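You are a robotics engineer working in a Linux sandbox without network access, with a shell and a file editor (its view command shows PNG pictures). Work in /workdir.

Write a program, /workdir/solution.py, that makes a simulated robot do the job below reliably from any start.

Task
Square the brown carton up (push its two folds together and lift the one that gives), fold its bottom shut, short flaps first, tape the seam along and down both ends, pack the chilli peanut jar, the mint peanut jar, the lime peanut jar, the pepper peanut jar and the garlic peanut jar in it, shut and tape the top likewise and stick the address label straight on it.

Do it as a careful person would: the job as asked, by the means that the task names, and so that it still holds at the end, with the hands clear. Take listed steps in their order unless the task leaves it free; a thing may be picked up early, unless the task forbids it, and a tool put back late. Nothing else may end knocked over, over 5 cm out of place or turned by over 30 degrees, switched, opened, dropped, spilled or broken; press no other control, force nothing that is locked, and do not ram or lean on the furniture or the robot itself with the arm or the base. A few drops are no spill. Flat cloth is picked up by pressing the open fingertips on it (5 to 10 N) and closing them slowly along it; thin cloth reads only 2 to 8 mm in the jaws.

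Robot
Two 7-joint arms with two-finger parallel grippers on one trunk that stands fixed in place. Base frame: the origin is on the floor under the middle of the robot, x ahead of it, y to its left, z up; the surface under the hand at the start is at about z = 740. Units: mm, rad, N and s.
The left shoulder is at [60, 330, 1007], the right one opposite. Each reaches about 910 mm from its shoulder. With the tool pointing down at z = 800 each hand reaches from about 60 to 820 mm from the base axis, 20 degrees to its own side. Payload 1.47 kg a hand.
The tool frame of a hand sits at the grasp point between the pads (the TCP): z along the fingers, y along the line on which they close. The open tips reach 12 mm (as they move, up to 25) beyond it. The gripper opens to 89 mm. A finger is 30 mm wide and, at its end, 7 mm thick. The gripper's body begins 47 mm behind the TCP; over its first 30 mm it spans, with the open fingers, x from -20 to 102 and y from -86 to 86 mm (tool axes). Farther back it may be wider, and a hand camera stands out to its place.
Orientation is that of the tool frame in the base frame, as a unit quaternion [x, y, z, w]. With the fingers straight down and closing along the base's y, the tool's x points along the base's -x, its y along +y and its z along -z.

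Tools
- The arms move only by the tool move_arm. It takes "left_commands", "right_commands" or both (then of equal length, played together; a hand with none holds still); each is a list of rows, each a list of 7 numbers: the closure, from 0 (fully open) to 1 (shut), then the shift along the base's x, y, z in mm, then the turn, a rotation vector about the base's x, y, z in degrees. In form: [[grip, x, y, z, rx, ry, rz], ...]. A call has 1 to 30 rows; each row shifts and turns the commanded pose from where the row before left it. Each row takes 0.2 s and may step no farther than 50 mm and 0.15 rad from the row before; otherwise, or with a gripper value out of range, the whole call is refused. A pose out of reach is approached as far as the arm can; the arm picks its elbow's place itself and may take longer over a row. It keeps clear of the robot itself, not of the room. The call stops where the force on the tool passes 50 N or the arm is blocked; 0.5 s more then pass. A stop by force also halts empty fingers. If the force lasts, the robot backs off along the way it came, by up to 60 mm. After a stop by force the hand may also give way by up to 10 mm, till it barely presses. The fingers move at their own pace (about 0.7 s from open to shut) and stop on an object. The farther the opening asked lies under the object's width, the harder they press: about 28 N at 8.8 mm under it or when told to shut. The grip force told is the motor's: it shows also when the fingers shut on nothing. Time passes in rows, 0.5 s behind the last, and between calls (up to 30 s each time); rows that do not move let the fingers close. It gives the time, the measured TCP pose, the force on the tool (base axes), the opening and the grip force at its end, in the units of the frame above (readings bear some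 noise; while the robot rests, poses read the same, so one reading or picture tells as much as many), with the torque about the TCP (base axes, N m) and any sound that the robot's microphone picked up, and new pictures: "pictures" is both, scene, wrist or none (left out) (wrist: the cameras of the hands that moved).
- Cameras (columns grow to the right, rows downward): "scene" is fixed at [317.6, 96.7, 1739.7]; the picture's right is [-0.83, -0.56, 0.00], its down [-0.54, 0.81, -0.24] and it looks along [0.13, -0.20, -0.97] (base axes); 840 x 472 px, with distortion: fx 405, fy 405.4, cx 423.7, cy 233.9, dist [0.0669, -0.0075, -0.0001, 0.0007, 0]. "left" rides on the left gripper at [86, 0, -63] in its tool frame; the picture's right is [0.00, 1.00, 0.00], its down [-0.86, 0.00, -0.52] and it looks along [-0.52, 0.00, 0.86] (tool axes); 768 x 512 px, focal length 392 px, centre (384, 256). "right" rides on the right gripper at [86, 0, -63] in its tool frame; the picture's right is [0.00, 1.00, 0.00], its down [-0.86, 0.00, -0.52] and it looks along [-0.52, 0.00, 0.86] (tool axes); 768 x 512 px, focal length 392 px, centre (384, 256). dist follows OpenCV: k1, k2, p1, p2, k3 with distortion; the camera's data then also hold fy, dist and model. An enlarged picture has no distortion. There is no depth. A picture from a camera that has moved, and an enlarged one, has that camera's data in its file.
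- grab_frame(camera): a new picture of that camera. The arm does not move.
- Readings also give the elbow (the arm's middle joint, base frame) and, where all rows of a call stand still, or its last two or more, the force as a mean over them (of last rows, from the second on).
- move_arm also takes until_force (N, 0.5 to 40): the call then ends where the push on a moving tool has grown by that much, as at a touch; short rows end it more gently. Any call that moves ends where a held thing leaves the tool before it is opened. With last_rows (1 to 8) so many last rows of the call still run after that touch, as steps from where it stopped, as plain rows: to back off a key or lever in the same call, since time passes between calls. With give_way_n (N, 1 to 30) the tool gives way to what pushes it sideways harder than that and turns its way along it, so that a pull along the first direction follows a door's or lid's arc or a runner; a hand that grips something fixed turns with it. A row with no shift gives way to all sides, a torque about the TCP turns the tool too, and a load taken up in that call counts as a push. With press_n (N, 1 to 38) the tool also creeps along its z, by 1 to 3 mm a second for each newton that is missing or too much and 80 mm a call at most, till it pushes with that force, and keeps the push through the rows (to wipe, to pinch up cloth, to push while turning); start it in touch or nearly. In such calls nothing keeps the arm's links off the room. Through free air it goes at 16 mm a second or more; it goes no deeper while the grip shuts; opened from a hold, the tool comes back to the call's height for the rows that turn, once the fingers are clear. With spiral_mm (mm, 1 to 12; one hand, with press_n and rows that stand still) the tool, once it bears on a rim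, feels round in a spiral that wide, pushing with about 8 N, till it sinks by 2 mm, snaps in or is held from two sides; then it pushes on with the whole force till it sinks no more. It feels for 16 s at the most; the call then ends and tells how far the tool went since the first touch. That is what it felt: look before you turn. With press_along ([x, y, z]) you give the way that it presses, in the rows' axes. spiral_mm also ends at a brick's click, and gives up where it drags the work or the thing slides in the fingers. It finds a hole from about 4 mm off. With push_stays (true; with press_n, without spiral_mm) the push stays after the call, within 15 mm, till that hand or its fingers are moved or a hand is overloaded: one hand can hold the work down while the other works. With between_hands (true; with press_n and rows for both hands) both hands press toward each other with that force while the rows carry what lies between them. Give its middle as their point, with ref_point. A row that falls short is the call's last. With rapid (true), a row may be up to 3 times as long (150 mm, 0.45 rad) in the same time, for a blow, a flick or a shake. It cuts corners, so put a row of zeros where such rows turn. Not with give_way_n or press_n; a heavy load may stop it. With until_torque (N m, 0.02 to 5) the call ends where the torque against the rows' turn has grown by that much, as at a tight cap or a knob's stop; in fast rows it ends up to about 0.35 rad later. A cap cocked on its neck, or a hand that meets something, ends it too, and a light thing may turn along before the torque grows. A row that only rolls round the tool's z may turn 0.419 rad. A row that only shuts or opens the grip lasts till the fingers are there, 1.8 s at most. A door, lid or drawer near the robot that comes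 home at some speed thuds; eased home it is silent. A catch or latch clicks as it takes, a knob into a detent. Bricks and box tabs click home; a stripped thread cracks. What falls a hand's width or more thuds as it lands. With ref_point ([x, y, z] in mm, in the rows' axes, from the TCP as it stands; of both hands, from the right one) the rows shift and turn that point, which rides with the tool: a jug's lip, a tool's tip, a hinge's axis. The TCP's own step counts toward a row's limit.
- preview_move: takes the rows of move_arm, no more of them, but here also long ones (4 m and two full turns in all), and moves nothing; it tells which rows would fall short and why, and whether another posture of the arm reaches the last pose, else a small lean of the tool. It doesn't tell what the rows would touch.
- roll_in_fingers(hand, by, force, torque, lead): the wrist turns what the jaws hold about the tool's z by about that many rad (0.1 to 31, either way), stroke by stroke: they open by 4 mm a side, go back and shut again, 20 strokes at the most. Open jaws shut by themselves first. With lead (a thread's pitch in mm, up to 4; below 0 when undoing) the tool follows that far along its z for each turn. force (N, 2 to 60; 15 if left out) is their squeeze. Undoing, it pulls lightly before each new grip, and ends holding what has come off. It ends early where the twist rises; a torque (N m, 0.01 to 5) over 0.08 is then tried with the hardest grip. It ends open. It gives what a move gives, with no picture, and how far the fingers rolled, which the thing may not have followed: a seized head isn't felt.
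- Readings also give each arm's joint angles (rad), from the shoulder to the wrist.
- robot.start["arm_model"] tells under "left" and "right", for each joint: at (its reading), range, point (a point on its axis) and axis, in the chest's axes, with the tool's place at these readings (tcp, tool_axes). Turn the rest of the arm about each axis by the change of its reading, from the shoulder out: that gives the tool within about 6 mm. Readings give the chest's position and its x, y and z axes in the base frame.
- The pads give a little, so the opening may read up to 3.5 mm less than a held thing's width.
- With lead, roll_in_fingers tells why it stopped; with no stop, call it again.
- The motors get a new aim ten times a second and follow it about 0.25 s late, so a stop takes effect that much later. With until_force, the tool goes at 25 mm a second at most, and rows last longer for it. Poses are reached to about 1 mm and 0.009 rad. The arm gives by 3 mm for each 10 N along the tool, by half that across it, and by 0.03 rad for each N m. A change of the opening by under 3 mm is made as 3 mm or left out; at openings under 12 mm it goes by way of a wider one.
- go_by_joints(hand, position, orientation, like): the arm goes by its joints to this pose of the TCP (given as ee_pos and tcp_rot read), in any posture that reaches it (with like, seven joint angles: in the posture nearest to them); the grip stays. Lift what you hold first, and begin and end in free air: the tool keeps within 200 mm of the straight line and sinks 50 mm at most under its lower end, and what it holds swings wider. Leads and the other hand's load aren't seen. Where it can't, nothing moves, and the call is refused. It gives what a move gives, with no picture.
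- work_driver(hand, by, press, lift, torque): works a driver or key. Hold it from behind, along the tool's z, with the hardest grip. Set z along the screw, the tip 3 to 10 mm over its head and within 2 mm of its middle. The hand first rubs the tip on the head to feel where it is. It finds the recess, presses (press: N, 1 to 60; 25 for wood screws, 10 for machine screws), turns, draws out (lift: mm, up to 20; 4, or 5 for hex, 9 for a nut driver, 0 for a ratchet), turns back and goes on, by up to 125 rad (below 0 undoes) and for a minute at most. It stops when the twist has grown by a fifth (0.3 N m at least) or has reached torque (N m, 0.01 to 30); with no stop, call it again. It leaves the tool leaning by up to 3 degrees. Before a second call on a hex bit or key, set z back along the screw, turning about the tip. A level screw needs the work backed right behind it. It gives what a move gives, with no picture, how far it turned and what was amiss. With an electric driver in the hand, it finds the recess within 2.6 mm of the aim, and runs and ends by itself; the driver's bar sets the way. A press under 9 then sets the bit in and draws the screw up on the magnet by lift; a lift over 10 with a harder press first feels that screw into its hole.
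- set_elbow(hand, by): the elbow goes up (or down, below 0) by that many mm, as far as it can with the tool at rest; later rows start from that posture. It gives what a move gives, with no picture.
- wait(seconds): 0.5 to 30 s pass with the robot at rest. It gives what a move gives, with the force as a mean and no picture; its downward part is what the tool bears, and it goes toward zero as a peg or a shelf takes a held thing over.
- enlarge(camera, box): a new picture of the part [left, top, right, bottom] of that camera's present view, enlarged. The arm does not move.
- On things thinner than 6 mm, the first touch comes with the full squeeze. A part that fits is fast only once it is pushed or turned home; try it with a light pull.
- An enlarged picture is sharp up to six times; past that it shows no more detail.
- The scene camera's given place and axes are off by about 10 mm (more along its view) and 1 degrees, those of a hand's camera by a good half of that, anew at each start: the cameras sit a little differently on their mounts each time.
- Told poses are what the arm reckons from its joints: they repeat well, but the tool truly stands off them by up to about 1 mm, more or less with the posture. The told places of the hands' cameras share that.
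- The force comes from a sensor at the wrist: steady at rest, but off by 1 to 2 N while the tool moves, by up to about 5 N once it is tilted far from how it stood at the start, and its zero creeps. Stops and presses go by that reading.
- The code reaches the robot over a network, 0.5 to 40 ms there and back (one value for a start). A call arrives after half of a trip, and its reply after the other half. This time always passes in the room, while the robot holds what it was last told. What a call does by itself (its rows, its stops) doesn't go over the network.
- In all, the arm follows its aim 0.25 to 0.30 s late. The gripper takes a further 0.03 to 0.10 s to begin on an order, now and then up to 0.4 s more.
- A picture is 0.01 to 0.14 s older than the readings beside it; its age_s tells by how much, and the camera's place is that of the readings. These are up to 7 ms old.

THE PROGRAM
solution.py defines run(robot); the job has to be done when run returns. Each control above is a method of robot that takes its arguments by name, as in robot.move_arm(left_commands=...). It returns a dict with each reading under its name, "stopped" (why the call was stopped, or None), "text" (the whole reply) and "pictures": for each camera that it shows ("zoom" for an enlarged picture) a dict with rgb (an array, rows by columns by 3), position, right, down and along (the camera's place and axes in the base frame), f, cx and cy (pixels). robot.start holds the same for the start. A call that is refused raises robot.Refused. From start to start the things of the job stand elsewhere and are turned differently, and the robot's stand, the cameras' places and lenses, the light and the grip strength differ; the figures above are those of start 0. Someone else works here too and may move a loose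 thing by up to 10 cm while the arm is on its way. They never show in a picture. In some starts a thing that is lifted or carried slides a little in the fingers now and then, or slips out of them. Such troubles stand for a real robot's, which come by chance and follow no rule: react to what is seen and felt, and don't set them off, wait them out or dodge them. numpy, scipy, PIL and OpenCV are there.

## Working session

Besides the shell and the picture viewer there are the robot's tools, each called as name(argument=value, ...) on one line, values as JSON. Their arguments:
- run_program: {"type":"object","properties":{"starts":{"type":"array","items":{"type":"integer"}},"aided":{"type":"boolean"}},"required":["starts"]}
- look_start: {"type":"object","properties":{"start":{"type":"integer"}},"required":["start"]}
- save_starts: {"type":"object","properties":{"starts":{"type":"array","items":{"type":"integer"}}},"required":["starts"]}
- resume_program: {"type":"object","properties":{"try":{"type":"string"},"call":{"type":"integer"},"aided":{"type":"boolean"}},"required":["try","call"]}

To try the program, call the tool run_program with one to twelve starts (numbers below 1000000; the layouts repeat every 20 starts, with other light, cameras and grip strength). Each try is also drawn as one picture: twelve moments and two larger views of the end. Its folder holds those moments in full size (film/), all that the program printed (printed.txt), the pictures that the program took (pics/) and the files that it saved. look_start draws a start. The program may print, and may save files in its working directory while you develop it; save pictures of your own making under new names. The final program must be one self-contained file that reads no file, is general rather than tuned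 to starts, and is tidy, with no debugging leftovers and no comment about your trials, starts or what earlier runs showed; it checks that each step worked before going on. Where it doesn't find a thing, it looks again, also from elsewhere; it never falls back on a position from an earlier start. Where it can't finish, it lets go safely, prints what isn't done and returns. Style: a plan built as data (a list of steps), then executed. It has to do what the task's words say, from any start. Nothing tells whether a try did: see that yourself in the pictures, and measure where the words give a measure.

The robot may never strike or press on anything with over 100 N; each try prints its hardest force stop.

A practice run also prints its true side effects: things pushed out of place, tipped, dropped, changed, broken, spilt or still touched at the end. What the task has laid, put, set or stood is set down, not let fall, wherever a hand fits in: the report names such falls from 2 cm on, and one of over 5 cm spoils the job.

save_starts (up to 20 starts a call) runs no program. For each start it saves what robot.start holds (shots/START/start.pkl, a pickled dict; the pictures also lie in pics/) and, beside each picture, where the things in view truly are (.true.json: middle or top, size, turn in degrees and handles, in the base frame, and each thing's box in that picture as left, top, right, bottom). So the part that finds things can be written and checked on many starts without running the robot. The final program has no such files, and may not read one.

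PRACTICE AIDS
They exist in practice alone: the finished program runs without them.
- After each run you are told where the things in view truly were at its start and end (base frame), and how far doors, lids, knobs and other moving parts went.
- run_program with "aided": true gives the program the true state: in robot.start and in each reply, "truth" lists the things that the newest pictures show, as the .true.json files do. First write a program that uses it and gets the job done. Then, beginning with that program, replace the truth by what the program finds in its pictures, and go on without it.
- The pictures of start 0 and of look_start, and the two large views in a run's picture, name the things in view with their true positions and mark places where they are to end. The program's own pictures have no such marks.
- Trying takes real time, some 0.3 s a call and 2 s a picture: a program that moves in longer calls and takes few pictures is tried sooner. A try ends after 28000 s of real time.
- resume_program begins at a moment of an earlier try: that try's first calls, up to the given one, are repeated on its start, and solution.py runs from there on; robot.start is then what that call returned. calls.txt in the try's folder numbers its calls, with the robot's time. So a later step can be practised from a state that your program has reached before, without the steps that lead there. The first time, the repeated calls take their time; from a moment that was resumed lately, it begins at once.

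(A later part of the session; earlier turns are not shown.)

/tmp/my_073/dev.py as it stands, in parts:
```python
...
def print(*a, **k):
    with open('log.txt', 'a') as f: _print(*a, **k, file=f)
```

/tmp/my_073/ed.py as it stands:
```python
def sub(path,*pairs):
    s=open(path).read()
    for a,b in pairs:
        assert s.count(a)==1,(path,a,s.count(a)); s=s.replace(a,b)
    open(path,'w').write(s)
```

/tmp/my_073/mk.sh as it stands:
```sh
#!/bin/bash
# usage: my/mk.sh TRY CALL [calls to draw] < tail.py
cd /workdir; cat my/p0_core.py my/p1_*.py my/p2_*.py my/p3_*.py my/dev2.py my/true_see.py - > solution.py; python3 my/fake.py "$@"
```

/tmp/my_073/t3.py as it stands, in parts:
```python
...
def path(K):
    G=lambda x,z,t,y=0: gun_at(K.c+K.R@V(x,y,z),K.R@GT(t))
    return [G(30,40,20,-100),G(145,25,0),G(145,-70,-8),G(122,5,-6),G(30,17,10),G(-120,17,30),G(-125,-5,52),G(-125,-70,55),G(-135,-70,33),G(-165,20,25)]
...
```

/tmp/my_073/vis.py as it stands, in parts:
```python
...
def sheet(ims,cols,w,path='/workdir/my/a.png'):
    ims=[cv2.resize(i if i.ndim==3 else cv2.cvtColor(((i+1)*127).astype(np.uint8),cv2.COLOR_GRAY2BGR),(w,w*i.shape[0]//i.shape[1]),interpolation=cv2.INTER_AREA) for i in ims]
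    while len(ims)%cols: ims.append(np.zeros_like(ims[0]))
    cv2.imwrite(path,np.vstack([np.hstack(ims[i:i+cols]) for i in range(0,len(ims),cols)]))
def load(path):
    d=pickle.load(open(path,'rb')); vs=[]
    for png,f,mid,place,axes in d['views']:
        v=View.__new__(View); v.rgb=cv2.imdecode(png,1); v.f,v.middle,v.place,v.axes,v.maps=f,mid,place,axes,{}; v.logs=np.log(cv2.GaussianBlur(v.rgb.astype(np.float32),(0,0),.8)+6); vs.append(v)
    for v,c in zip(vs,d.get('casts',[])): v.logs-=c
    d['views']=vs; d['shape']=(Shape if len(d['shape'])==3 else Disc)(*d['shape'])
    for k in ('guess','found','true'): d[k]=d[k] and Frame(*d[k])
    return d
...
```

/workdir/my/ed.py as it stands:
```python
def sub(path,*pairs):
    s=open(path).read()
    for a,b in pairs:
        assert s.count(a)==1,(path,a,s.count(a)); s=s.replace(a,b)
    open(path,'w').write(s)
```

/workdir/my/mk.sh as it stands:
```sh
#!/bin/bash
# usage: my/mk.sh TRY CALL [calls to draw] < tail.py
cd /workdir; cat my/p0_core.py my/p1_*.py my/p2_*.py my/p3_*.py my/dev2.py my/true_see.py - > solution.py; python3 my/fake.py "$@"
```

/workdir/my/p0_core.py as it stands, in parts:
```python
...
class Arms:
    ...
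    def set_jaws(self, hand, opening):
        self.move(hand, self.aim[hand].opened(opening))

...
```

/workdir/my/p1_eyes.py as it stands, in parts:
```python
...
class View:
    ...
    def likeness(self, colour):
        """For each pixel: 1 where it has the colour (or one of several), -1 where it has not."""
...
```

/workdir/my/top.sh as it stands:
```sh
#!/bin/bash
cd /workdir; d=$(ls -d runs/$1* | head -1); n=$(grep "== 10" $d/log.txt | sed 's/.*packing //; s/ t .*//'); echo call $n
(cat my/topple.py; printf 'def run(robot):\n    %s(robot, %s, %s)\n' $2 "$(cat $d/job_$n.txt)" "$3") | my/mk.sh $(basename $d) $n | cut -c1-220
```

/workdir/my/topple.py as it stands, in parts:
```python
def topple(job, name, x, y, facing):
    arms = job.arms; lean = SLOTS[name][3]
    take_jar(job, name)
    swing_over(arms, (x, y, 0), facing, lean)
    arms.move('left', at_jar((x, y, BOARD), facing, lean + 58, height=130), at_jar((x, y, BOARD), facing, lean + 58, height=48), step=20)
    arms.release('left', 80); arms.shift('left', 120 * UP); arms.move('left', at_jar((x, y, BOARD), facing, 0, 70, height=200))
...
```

resume_program(try="073_start45", call=197, aided=true)

```text
start 45: the program crashed; ended at 436 s after 31 calls; force stops 0; side effects: pepper peanut jar was let fall 2 cm into its place; picture: runs/074_start45/film.png
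truly, at the start (base frame, mm): brown carton middle [506.0, -149.0, 742.0], turned -85.0 degrees; chilli peanut jar middle [363.0, 168.0, 788.0], turned -98.0 degrees; brown carton inside top [462.0, -153.0, 838.0], turned -85.0 degrees; mint peanut jar middle [411.0, 77.0, 788.0], turned -89.0 degrees; lime peanut jar middle [455.0, 171.0, 788.0], turned -80.0 degrees; pepper peanut jar middle [503.0, 80.0, 788.0], turned -98.0 degrees; garlic peanut jar middle [547.0, 173.0, 788.0], turned -89.0 degrees; address label middle [696.0, 90.0, 815.0], turned -98.0 degrees; brown carton left bottom flap middle [410.0, -137.0, 749.0], turned to 0.0 degrees (shut 90.0, open 0.0); brown carton front bottom flap middle [408.0, -158.0, 742.0], turned to 0.0 degrees (shut 90.0, open 0.0); brown carton left wall middle [505.0, -129.0, 749.0], turned to 2.0 degrees (shut 90.0, open 0.0); jar board middle [456.0, 125.0, 745.0], turned -89.0 degrees; brown carton back bottom flap middle [424.0, -347.0, 752.0], turned to 0.0 degrees (shut 90.0, open 0.0); brown carton left top flap middle [599.0, -121.0, 749.0], turned to 0.0 degrees (shut 90.0, open 0.0); brown carton front top flap middle [605.0, -141.0, 742.0], turned to 0.0 degrees (shut 90.0, open 0.0); brown carton back wall middle [522.0, -339.0, 752.0], turned to 178.0 degrees (shut 90.0, open 0.0)
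truly, at the end (base frame, mm): brown carton middle [343.0, -174.0, 792.0], turned 108.0 degrees; chilli peanut jar middle [516.0, 335.0, 766.0], turned 110.0 degrees; brown carton inside top [435.0, -144.0, 748.0], turned 108.0 degrees; mint peanut jar middle [411.0, 77.0, 788.0], turned -89.0 degrees; lime peanut jar middle [455.0, 171.0, 788.0], turned -80.0 degrees; pepper peanut jar middle [436.0, 273.0, 766.0], turned -58.0 degrees; garlic peanut jar middle [547.0, 173.0, 788.0], turned -89.0 degrees; address label middle [696.0, 90.0, 815.0], turned -98.0 degrees; brown carton left top flap middle [471.0, -252.0, 887.0], turned to 0.2 degrees (shut 90.0, open 0.0); jar board middle [456.0, 125.0, 745.0], turned -89.0 degrees; brown carton left wall middle [471.0, -252.0, 792.0], turned to 88.0 degrees (shut 90.0, open 0.0); brown carton front top flap middle [344.0, -174.0, 891.0], turned to 0.2 degrees (shut 90.0, open 0.0); brown carton back top flap middle [524.0, -108.0, 891.0], turned to 1.4 degrees (shut 90.0, open 0.0); red tape gun middle [466.0, -527.0, 769.0], turned 5.0 degrees; label feeder middle [722.0, 86.0, 777.0], turned -98.0 degrees; brown carton left bottom flap middle [454.0, -207.0, 746.0], turned to 89.9 degrees (shut 90.0, open 0.0)
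truly, parts that move: brown carton left bottom flap turns from 90 (shut) to 0 (open) degrees: 0 at the start, -0.3 to 90 on the way, 89.9 at the end; brown carton front bottom flap turns from 90 (shut) to 0 (open) degrees: 0 at the start, -7.3 to 90.3 on the way, 90.1 at the end; brown carton left wall turns from 90 (shut) to 0 (open) degrees: 2 at the start, 2 to 128 on the way, 88 at the end; brown carton back bottom flap turns from 90 (shut) to 0 (open) degrees: 0 at the start, -7.2 to 90.3 on the way, 90.1 at the end; brown carton left top flap turns from 90 (shut) to 0 (open) degrees: 0 at the start, 0 to 0.2 on the way, 0.2 at the end; brown carton front top flap turns from 90 (shut) to 0 (open) degrees: 0 at the start, -1.2 to 2.5 on the way, 0.2 at the end; brown carton back wall turns from 90 (shut) to 0 (open) degrees: 178 at the start, 52 to 178 on the way, 92 at the end; brown carton back top flap turns from 90 (shut) to 0 (open) degrees: 0 at the start, -0.7 to 4.2 on the way, 1.4 at the end
^^^^^^^^^^^^^^^^^^^^^^^^^^^^^^^^^^^^^^^^^^^^^^^^^^^^^^^^^^^^^^^^^^^^^^^^^^^^^^^^^^^^^^^^^^^^^^^^^^^^^^^^^^^^^^^^^^^^^^^^^^^^^^^^^^^^^^^^^^^^^^^^^^^^^^^^^^^^^^^^^^^^^^^^^^^^^^^^^^^^^^^^^^^^^^^^^^^^^^^^^^^^^^^^^^^^^^^^^^^^^^^^^^^^^^^^^^^^^^^^^^^^^^^^^^^^^^^^^^^^^^^^^^^^^^^^^^^^^^^^^^^^^^^^^^^^^^^^^^^^^^^^^^^^^^^^^^^^^^^^^^^^^^^^^^^^^^^^^^^^^^^^^^^^^^^^^^^^^^^^^^^^^^^^^^^^^^^^^^^^^^^^^^^^^^^^^^^^^^^^^^^^^^^^^^^^^^^^^^^^^^^^^^^^^^^^^^^^^^^^^^^^^^^^^^^^^^^^^^^^^^^^^^^^^^^^^^^^^^^^^^^^^^^^^^^^^^^^^^^^^^^^^^^^^^^^^^^^^^^^^^^^^^^^^^^^^^^^^^^^^^^^^^^^^^^^^^^^^^^^^^^^^^^^^^^^^^^^^^^^^^^^^^^^^^^^^^^^^^^^^^^^^^^^^^^^^^^^^^^^^^^^^^^^^^^^^^^^^^^^^^^^^^^^^^^^^^^^^^^^^^^^^^^^^^^^^^^^^^^^^^^^^^^^^^^^^^^^^^^^^^^^^^^^^^^^^^^^^^^^^^^^^^^^^^^^^^^^^^^^^^^^^^^^^^^^^^^^^^^^^^^^^^^^^^^^^^^^^^^^^^^^^^^^^^^^^^^^^^^^^^^^^^^^^^^^^^^^^^^^^^^^^^^^^^^^^^^^^^^^^^^^^^^^^^^^^^^^^^^^^^^^^^^^^^^^^^^^^^^^^^^^^^^^^^^^^^^^^^^^^^^^^^^^^^^^^^^^^^^^^^^^^^^^^^^^^^^^^^^^^^^^^^^^^^^^^^^^^^^^^^^^^^^^^^^^^^^^^^^^^^^^^^^^^^^^^^^^^^^^^^^^^^^^^^^^^^^^^^^^^^^^^^^^^^^^^^^^^^^^^^^^^^^^^^^^^^^^^^^^^^^^^^^^^^^^^^^^^^^^^^^^^^^^^^^^^^^^^^^^^^^^^^^^^^^^^^^^^^^^^^^^^^^^^^^^^^^^^^^^^^^^^^^^^^^^^^^^^^^^^^^^^^^^^^^^^^^^^^^^^^^^^^^^^^^^^^^^^^^^^^^^^^^^^^^^^^^^^^^^^^^^^^^^^^^^^^^^^^^^^^^^^^^^^^^^^^^^^^^^^^^^^^^^^^^^^^^^^^^^^^^^^^^^^^^^^^^^^^^^^^^^^^^^^^^^^^^^^^^^^^^^^^^^^^^^^^^^^^^^^^^^^^^^^^^^^^^^^^^^^^^^^^^^^^^^^^^^^^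^^^^^^^^^^^^^^^^^^^^^^^^^^^^^^^^^^^^^^^^^^^^^^^^^^^^^^^^^^^^^^^^^^^^^^^^^^^^^^^^^^^^^^^^^^^^^^^^^^^^^^^^^^^^^^^^^^^^^^^^^^^^^^^^^^^^^^^^^^^^^^^^^^^^^^^^^^^^^^^^^^^^^^^^^^^^^^^^^^^^^^^^^^^^^^^^^^^^^^^^^^^^^^^^^^^^^^^^^^^^^^^^^^^^^^^^^^^^^^^^^^^^^^^^^^^^^^^^^^^^^^^^^^^^^^^^^^^^^^^^^
  File "solution.py", line 1610, in data
    topple(job, name, *place); del job.jars[name]
    ~~~~~~^^^^^^^^^^^^^^^^^^^
  File "solution.py", line 1600, in topple
    arms.move('left', at_jar((x, y, BOARD), facing, lean + 58, height=130), at_jar((x, y, BOARD), facing, lean + 58, height=48), step=20)
    ~~~~~~~~~^^^^^^^^^^^^^^^^^^^^^^^^^^^^^^^^^^^^^^^^^^^^^^^^^^^^^^^^^^^^^^^^^^^^^^^^^^^^^^^^^^^^^^^^^^^^^^^^^^^^^^^^^^^^^^^^^^^^^^^^^^^^
  File "solution.py", line 224, in move
    return self.go(**{hand: poses}, **options)
           ~~~~~~~^^^^^^^^^^^^^^^^^^^^^^^^^^^^
  File "solution.py", line 213, in go
    self.check_hold(hand)
    ~~~~~~~~~~~~~~~^^^^^^
  File "solution.py", line 221, in check_hold
    raise Missed('the %s has slipped out of the fingers' % lost)
<run_path>.Missed: the chilli jar has slipped out of the fingers
```

```bash
cd /workdir; python3 - <<'E'
import sys; sys.path.insert(0,'my')
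from ed import sub
sub('my/topple.py',("        topple(job, name, *place); del job.jars[name]\n","        with suppress(Missed): topple(job, name, *place)\n        job.arms.set_jaws('left', 70); del job.jars[name]\n"))
E
my/top.sh 073_start45 data "[('pepper',440,300,30),('chilli',560,350,20),('lime',630,280,20),('garlic',540,150,20),('mint',490,110,10)]" | grep -v "link 8" | tail -20
```

```text
call 197
call 31 swing left: wall 5
call 32: left jump -0.77 row 7
call 35: left jump -0.62 row 0
dry ok 93 calls 140 s {'left': array([ 0.2, -0.1,  0.1,  2. , -0.3,  1.3,  1.9]), 'right': array([-0.2, -0.3,  0. ,  2.2,  0.1,  1.1, -0.5])}
```

resume_program(try="073_start45", call=197, aided=true)

```text
start 45: the program ran to its end; ended at 535 s after 92 calls; force stops 0; side effects: pepper peanut jar was let fall 2 cm into its place; picture: runs/075_start45/film.png
truly, at the start (base frame, mm): brown carton middle [506.0, -149.0, 742.0], turned -85.0 degrees; chilli peanut jar middle [363.0, 168.0, 788.0], turned -98.0 degrees; brown carton inside top [462.0, -153.0, 838.0], turned -85.0 degrees; mint peanut jar middle [411.0, 77.0, 788.0], turned -89.0 degrees; lime peanut jar middle [455.0, 171.0, 788.0], turned -80.0 degrees; pepper peanut jar middle [503.0, 80.0, 788.0], turned -98.0 degrees; garlic peanut jar middle [547.0, 173.0, 788.0], turned -89.0 degrees; address label middle [696.0, 90.0, 815.0], turned -98.0 degrees; brown carton left bottom flap middle [410.0, -137.0, 749.0], turned to 0.0 degrees (shut 90.0, open 0.0); brown carton front bottom flap middle [408.0, -158.0, 742.0], turned to 0.0 degrees (shut 90.0, open 0.0); brown carton left wall middle [505.0, -129.0, 749.0], turned to 2.0 degrees (shut 90.0, open 0.0); jar board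 middle [456.0, 125.0, 745.0], turned -89.0 degrees; brown carton back bottom flap middle [424.0, -347.0, 752.0], turned to 0.0 degrees (shut 90.0, open 0.0); brown carton left top flap middle [599.0, -121.0, 749.0], turned to 0.0 degrees (shut 90.0, open 0.0); brown carton front top flap middle [605.0, -141.0, 742.0], turned to 0.0 degrees (shut 90.0, open 0.0); brown carton back wall middle [522.0, -339.0, 752.0], turned to 178.0 degrees (shut 90.0, open 0.0)
truly, at the end (base frame, mm): brown carton middle [343.0, -174.0, 792.0], turned 108.0 degrees; chilli peanut jar middle [468.0, 422.0, 766.0], turned -77.0 degrees; brown carton inside top [435.0, -144.0, 748.0], turned 108.0 degrees; mint peanut jar middle [483.0, 119.0, 776.0], turned 100.0 degrees; lime peanut jar middle [616.0, 269.0, 766.0], turned 110.0 degrees; pepper peanut jar middle [416.0, 283.0, 766.0], turned -74.0 degrees; garlic peanut jar middle [508.0, 260.0, 766.0], turned 109.0 degrees; address label middle [696.0, 90.0, 815.0], turned -98.0 degrees; brown carton left top flap middle [471.0, -252.0, 887.0], turned to 0.2 degrees (shut 90.0, open 0.0); brown carton left wall middle [471.0, -252.0, 792.0], turned to 88.0 degrees (shut 90.0, open 0.0); brown carton front top flap middle [344.0, -174.0, 891.0], turned to 0.2 degrees (shut 90.0, open 0.0); brown carton back top flap middle [524.0, -108.0, 891.0], turned to 1.4 degrees (shut 90.0, open 0.0); red tape gun middle [466.0, -527.0, 769.0], turned 5.0 degrees; jar board middle [456.0, 125.0, 745.0], turned -89.0 degrees; brown carton left bottom flap middle [454.0, -207.0, 746.0], turned to 89.9 degrees (shut 90.0, open 0.0); brown carton right top flap middle [398.0, -30.0, 887.0], turned to -0.2 degrees (shut 90.0, open 0.0)
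truly, parts that move: brown carton left bottom flap turns from 90 (shut) to 0 (open) degrees: 0 at the start, 0 to 89.9 on the way, 89.9 at the end; brown carton front bottom flap turns from 90 (shut) to 0 (open) degrees: 0 at the start, 0 to 0 on the way, 0 at the end; brown carton left wall turns from 90 (shut) to 0 (open) degrees: 2 at the start, 2 to 88 on the way, 88 at the end; brown carton back bottom flap turns from 90 (shut) to 0 (open) degrees: 0 at the start, 0 to 90.1 on the way, 90.1 at the end; brown carton left top flap turns from 90 (shut) to 0 (open) degrees: 0 at the start, 0 to 0.2 on the way, 0.2 at the end; brown carton front top flap turns from 90 (shut) to 0 (open) degrees: 0 at the start, 0 to 0.2 on the way, 0.2 at the end; brown carton back wall turns from 90 (shut) to 0 (open) degrees: 178 at the start, 92 to 178 on the way, 92 at the end; brown carton right top flap turns from 90 (shut) to 0 (open) degrees: -0.2 at the start, -0.2 to -0.2 on the way, -0.2 at the end
```

```bash
cd /workdir; ls runs/075_start45; cat my/vis.py; cat runs/075_start45/log.txt | cut -c1-200 | tail -50
```

```text
calls.txt
film
film.png
log.txt
lying_19.pkl
lying_22.pkl
lying_52.pkl
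lying_55.pkl
lying_89.pkl
lying_92.pkl
pics
printed.txt
see_005_pepper.pkl
see_006_chilli.pkl
see_006_garlic.pkl
see_006_lime.pkl
see_006_mint.pkl
see_006_pepper.pkl
see_027_chilli.pkl
see_028_chilli.pkl
see_028_garlic.pkl
see_028_lime.pkl
see_028_mint.pkl
see_038_lime.pkl
see_039_garlic.pkl
see_039_lime.pkl
see_039_mint.pkl
see_059_garlic.pkl
see_060_garlic.pkl
see_060_mint.pkl
see_075_mint.pkl
see_076_mint.pkl
solution.py
states.jsonl
import glob,pickle,time,sys
for f in ['/workdir/my/p0_core.py']+sorted(glob.glob('/workdir/my/p1_*.py')+glob.glob('/workdir/my/p2_*.py')): exec(open(f).read())
np.set_printoptions(precision=1,suppress=True,linewidth=200)
def draw(view,shape,f,im=None,col=(255,255,0)):
    im=view.rgb[:,:,::-1].copy() if im is None else im
    for c,p in shape.parts if isinstance(shape,Shape) else [(0,drum(0,0,shape.radius,(shape.height,)))]:
        px=view.pixels(f.origin+p@f.R.T)
        if len(px)>2: cv2.polylines(im,[(np.clip(cv2.convexHull(px.astype(np.float32)),-1e4,1e4)*16).astype(np.int32)],True,col,1,cv2.LINE_AA,4)
    return im
def sheet(ims,cols,w,path='/workdir/my/a.png'):
    ims=[cv2.resize(i if i.ndim==3 else cv2.cvtColor(((i+1)*127).astype(np.uint8),cv2.COLOR_GRAY2BGR),(w,w*i.shape[0]//i.shape[1]),interpolation=cv2.INTER_AREA) for i in ims]
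    while len(ims)%cols: ims.append(np.zeros_like(ims[0]))
    cv2.imwrite(path,np.vstack([np.hstack(ims[i:i+cols]) for i in range(0,len(ims),cols)]))
def load(path):
    d=pickle.load(open(path,'rb')); vs=[]
    for png,f,mid,place,axes in d['views']:
        v=View.__new__(View); v.rgb=cv2.imdecode(png,1); v.f,v.middle,v.place,v.axes,v.maps=f,mid,place,axes,{}; v.logs=np.log(cv2.GaussianBlur(v.rgb.astype(np.float32),(0,0),.8)+6); vs.append(v)
    for v,c in zip(vs,d.get('casts',[])): v.logs-=c
    d['views']=vs; d['shape']=(Shape if len(d['shape'])==3 else Disc)(*d['shape'])
    for k in ('guess','found','true'): d[k]=d[k] and Frame(*d[k])
    return d
def both(d,k=0):
    v=d['views'][k]; im=draw(v,d['shape'],d['found'],col=(0,0,255))
    return draw(v,d['shape'],d['true'] or d['guess'],im,(255,255,0))
   facing pepper 31 9.9
[5] see pepper jar [504.  81. 750.] 0.0 fit 0.66 moved 1 err [1. 1. 0.] 0.0 0.0s
[6] see chilli jar [364. 168. 750.] 0.0 fit 0.87 moved 1 err [1. 0. 0.] 0.0 0.0s
[6] see mint jar [412.  78. 750.] 0.0 fit 0.83 moved 1 err [1. 1. 0.] 0.0 0.0s
[6] see lime jar [471. 165. 750.] 0.0 fit 0.30 moved 17 err [16. -6.  0.] 0.0 0.0s
[6] see pepper jar [504.  81. 750.] 0.0 fit 0.66 moved 0 err [1. 1. 0.] 0.0 0.0s
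[6] see garlic jar [548. 172. 750.] 0.0 fit 0.30 moved 2 err [ 1. -1.  0.] 0.0 0.0s
[9] lifted l p[503.8  80.3 818.3] F[ 0.1 -0.3 -1. ] w51.9
   facing chilli -178 14
[27] see chilli jar [361. 168. 750.] 0.0 fit 0.69 moved 3 err [-2.  0.  0.] 0.0 0.1s
[28] see chilli jar [361. 168. 750.] 0.0 fit 0.69 moved 0 err [-2.  0.  0.] 0.0 0.0s
[28] see mint jar [409.  78. 750.] 0.0 fit 0.80 moved 3 err [-2.  1.  0.] 0.0 0.0s
[28] see lime jar [453. 170. 750.] 0.0 fit 0.46 moved 2 err [-2. -1.  0.] 0.0 0.0s
[28] see garlic jar [546. 173. 750.] 0.0 fit 0.76 moved 0 err [-1.  0.  0.] 0.0 0.0s
[31] lifted l p[361.4 168.4 818.2] F[ 0.6  0.  -1.2] w51.3
   [33 go_by_joints] heard: thud | stopped (left hand): the held thing left the tool
   facing lime -157 14
[38] see lime jar [453. 170. 750.] 0.0 fit 0.78 moved 0 err [-2. -1.  0.] 0.0 0.0s
[39] see mint jar [410.  78. 750.] 0.0 fit 0.38 moved 1 err [-1.  1.  0.] 0.0 0.1s
[39] see lime jar [453. 170. 750.] 0.0 fit 0.78 moved 0 err [-2. -1.  0.] 0.0 0.0s
[39] see garlic jar [546. 173. 750.] 0.0 fit 0.79 moved 0 err [-1.  0.  0.] 0.0 0.0s
[42] lifted l p[452.7 169.6 817.8] F[ 0.   0.2 -1. ] w51.6
   facing garlic 27 14
[59] see garlic jar [548. 174. 750.] 0.0 fit 0.84 moved 2 err [1. 1. 0.] 0.0 0.0s
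[60] see mint jar [412.  78. 750.] 0.0 fit 0.95 moved 3 err [1. 1. 0.] 0.0 0.0s
[60] see garlic jar [548. 174. 750.] 0.0 fit 0.84 moved 0 err [1. 1. 0.] 0.0 0.0s
[63] lifted l p[548.6 173.8 817.4] F[ 0.1 -0.1 -1. ] w51.6
   facing mint -126 12.7
[75] see mint jar [411.  77. 750.] 0.0 fit 0.77 moved 1 err [0. 0. 0.] 0.0 0.0s
[76] see mint jar [411.  77. 750.] 0.0 fit 0.77 moved 0 err [0. 0. 0.] 0.0 0.0s
[79] lifted l p[411.3  77.4 818.5] F[ 0.  -0.1 -0.9] w51.9
```

```bash
cd /workdir; cat > my/t17.py <<'E'
exec(open('/workdir/my/vis.py').read())
fs=sorted(glob.glob('/workdir/runs/075_start45/lying_*.pkl'))
ims=[]
for f in fs:
    d=load(f); ims.append(d['views'][0].rgb[:,:,::-1].copy())
    print(f,d['y'])
    for n,t in d['truth'].items():
        if 'peanut' in n: print('   ',n,{k:v for k,v in t.items() if k not in('name','size')})
sheet(ims,2,768)
E
python3 my/t17.py
```

```text
/workdir/runs/075_start45/lying_19.pkl 120
    chilli peanut jar {'centre': [363.0, 168.0, 788.0], 'yaw': -98.0, 'tilt': 0, 'foot_top_z': [750.0, 826.0]}
    mint peanut jar {'centre': [411.0, 77.0, 788.0], 'yaw': -89.0, 'tilt': 0, 'foot_top_z': [750.0, 826.0]}
    lime peanut jar {'centre': [455.0, 171.0, 788.0], 'yaw': -80.0, 'tilt': 0, 'foot_top_z': [750.0, 826.0]}
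    pepper peanut jar {'centre': [421.0, 290.0, 766.0], 'yaw': -59.0, 'tilt': 90, 'foot_top_z': [729.0, 803.0]}
    garlic peanut jar {'centre': [547.0, 173.0, 788.0], 'yaw': -89.0, 'tilt': 0, 'foot_top_z': [750.0, 826.0]}
/workdir/runs/075_start45/lying_22.pkl 350
    chilli peanut jar {'centre': [363.0, 168.0, 788.0], 'yaw': -98.0, 'tilt': 0, 'foot_top_z': [750.0, 826.0]}
    mint peanut jar {'centre': [411.0, 77.0, 788.0], 'yaw': -89.0, 'tilt': 0, 'foot_top_z': [750.0, 826.0]}
    lime peanut jar {'centre': [455.0, 171.0, 788.0], 'yaw': -80.0, 'tilt': 0, 'foot_top_z': [750.0, 826.0]}
    pepper peanut jar {'centre': [421.0, 290.0, 766.0], 'yaw': -59.0, 'tilt': 90, 'foot_top_z': [729.0, 803.0]}
    garlic peanut jar {'centre': [547.0, 173.0, 788.0], 'yaw': -89.0, 'tilt': 0, 'foot_top_z': [750.0, 826.0]}
/workdir/runs/075_start45/lying_52.pkl 120
    chilli peanut jar {'centre': [496.0, 303.0, 766.0], 'yaw': 112.0, 'tilt': 90, 'foot_top_z': [731.0, 801.0]}
    mint peanut jar {'centre': [411.0, 77.0, 788.0], 'yaw': -89.0, 'tilt': 0, 'foot_top_z': [750.0, 826.0]}
    lime peanut jar {'centre': [616.0, 269.0, 766.0], 'yaw': 110.0, 'tilt': 90, 'foot_top_z': [734.0, 799.0]}
    pepper peanut jar {'centre': [416.0, 283.0, 766.0], 'yaw': -74.0, 'tilt': 90, 'foot_top_z': [730.0, 803.0]}
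    garlic peanut jar {'centre': [547.0, 173.0, 788.0], 'yaw': -89.0, 'tilt': 0, 'foot_top_z': [750.0, 826.0]}
/workdir/runs/075_start45/lying_55.pkl 350
    chilli peanut jar {'centre': [496.0, 303.0, 766.0], 'yaw': 112.0, 'tilt': 90, 'foot_top_z': [731.0, 801.0]}
    mint peanut jar {'centre': [411.0, 77.0, 788.0], 'yaw': -89.0, 'tilt': 0, 'foot_top_z': [750.0, 826.0]}
    lime peanut jar {'centre': [616.0, 269.0, 766.0], 'yaw': 110.0, 'tilt': 90, 'foot_top_z': [734.0, 799.0]}
    pepper peanut jar {'centre': [416.0, 283.0, 766.0], 'yaw': -74.0, 'tilt': 90, 'foot_top_z': [730.0, 803.0]}
    garlic peanut jar {'centre': [547.0, 173.0, 788.0], 'yaw': -89.0, 'tilt': 0, 'foot_top_z': [750.0, 826.0]}
/workdir/runs/075_start45/lying_89.pkl 120
    chilli peanut jar {'centre': [468.0, 422.0, 766.0], 'yaw': -77.0, 'tilt': 90, 'foot_top_z': [729.0, 803.0]}
    mint peanut jar {'centre': [483.0, 119.0, 776.0], 'yaw': 100.0, 'tilt': 90, 'foot_top_z': [740.0, 812.0]}
    lime peanut jar {'centre': [616.0, 269.0, 766.0], 'yaw': 110.0, 'tilt': 90, 'foot_top_z': [734.0, 799.0]}
    pepper peanut jar {'centre': [416.0, 283.0, 766.0], 'yaw': -74.0, 'tilt': 90, 'foot_top_z': [730.0, 803.0]}
    garlic peanut jar {'centre': [508.0, 260.0, 766.0], 'yaw': 109.0, 'tilt': 90, 'foot_top_z': [730.0, 802.0]}
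/workdir/runs/075_start45/lying_92.pkl 350
    chilli peanut jar {'centre': [468.0, 422.0, 766.0], 'yaw': -77.0, 'tilt': 90, 'foot_top_z': [729.0, 803.0]}
    mint peanut jar {'centre': [483.0, 119.0, 776.0], 'yaw': 100.0, 'tilt': 90, 'foot_top_z': [740.0, 812.0]}
    lime peanut jar {'centre': [616.0, 269.0, 766.0], 'yaw': 110.0, 'tilt': 90, 'foot_top_z': [734.0, 799.0]}
    pepper peanut jar {'centre': [416.0, 283.0, 766.0], 'yaw': -74.0, 'tilt': 90, 'foot_top_z': [730.0, 803.0]}
    garlic peanut jar {'centre': [508.0, 260.0, 766.0], 'yaw': 109.0, 'tilt': 90, 'foot_top_z': [730.0, 802.0]}
```

View /workdir/my/a.png

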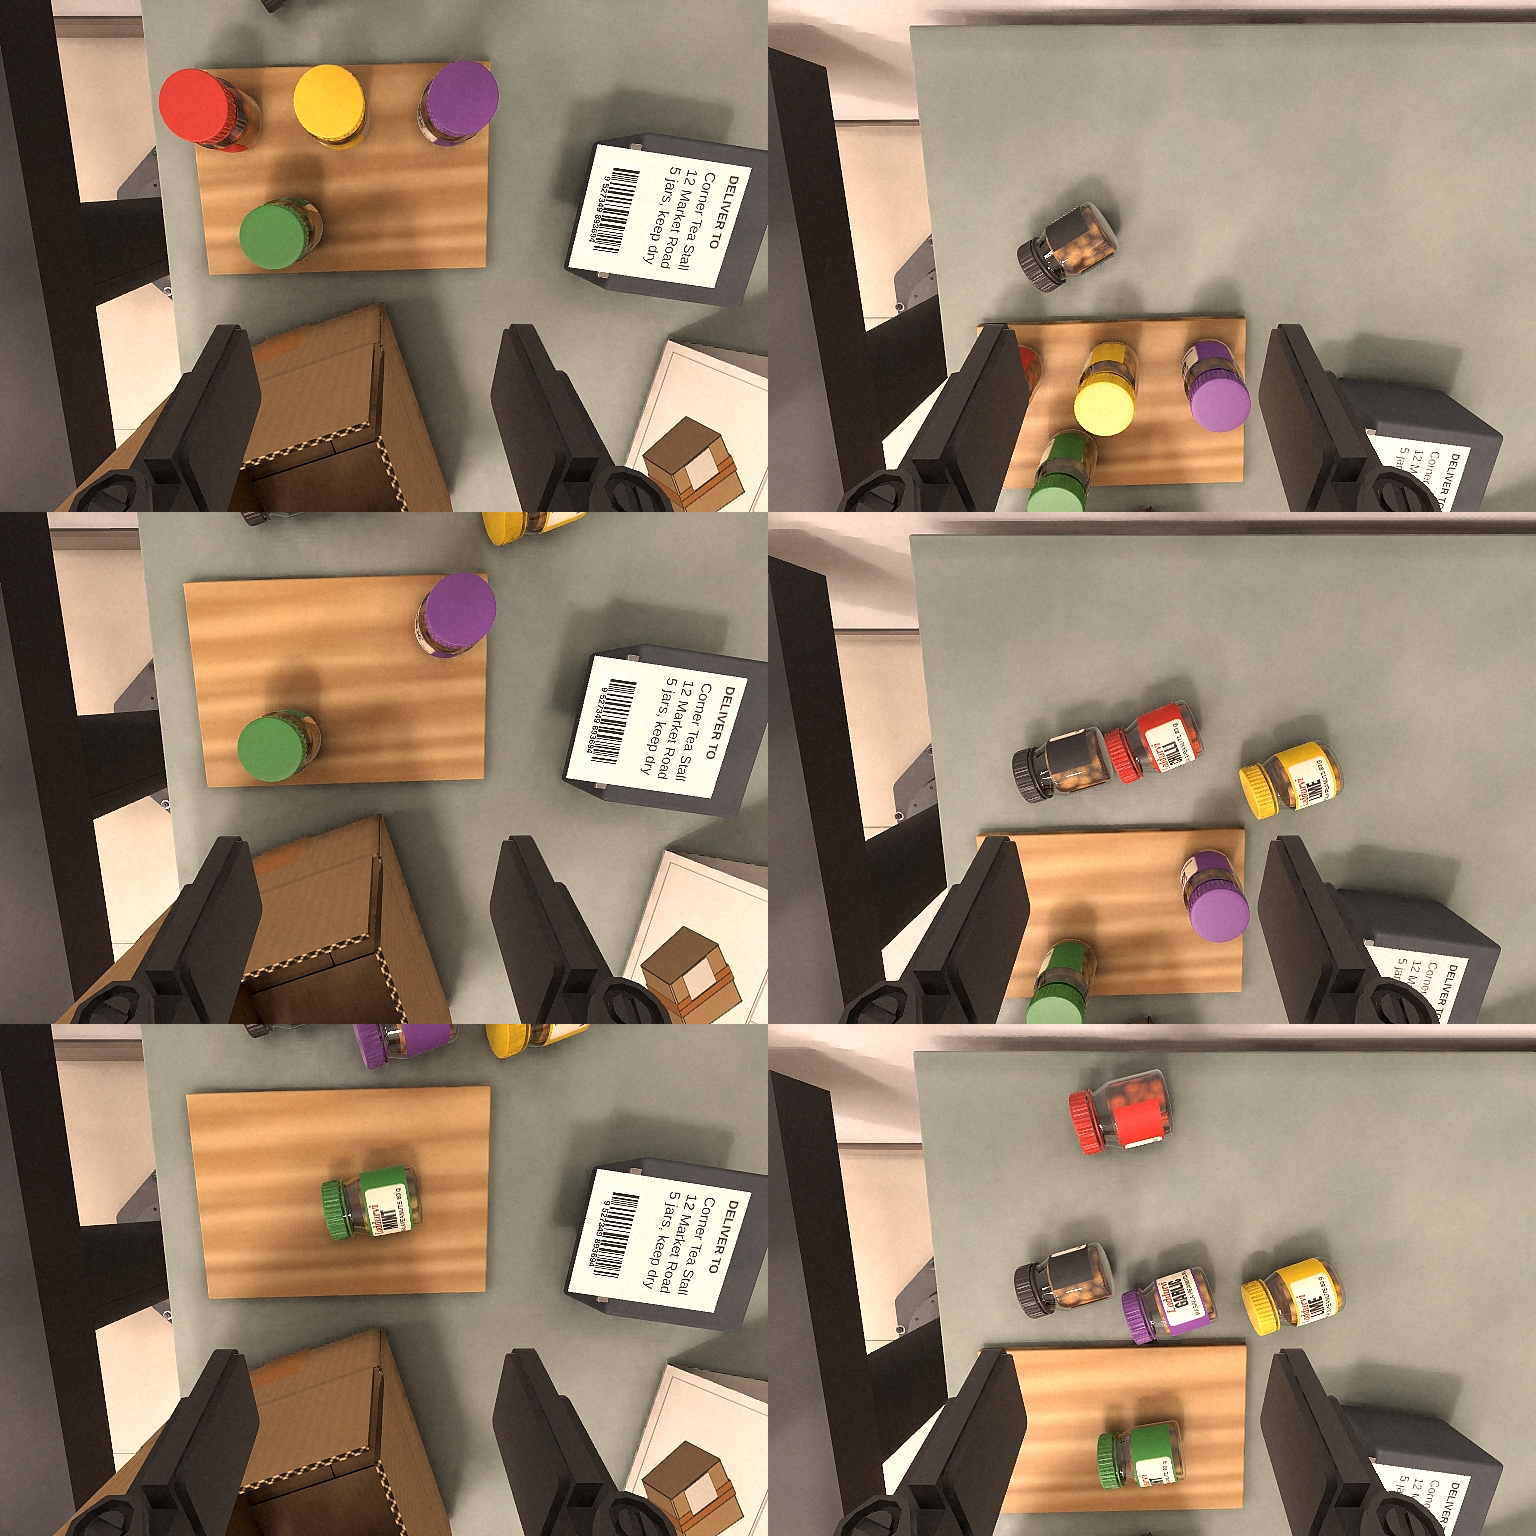

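```bash
cd /workdir; cat > my/t17.py <<'E'
exec(open('/workdir/my/vis.py').read())
fs=['/workdir/runs/075_start45/lying_%d.pkl'%n for n in (89,92)]+['/workdir/runs/072_start41/see_250_lime.pkl','/workdir/runs/073_start42/see_260_pepper.pkl']
ims=[]
for f in fs:
    d=load(f); v=d['views'][0]; ims.append(v.rgb[:,:,::-1].copy())
    k=np.ones((11,11))
    c=(cv2.morphologyEx(v.logs,cv2.MORPH_CLOSE,k)-cv2.morphologyEx(v.logs,cv2.MORPH_OPEN,k)).max(2)
    ims.append(np.clip((c-0.22)/0.1,-1,1))
    ims.append(v.likeness('dark'))
sheet(ims,3,600)
E
python3 my/t17.py
```

```text
(no output)
```

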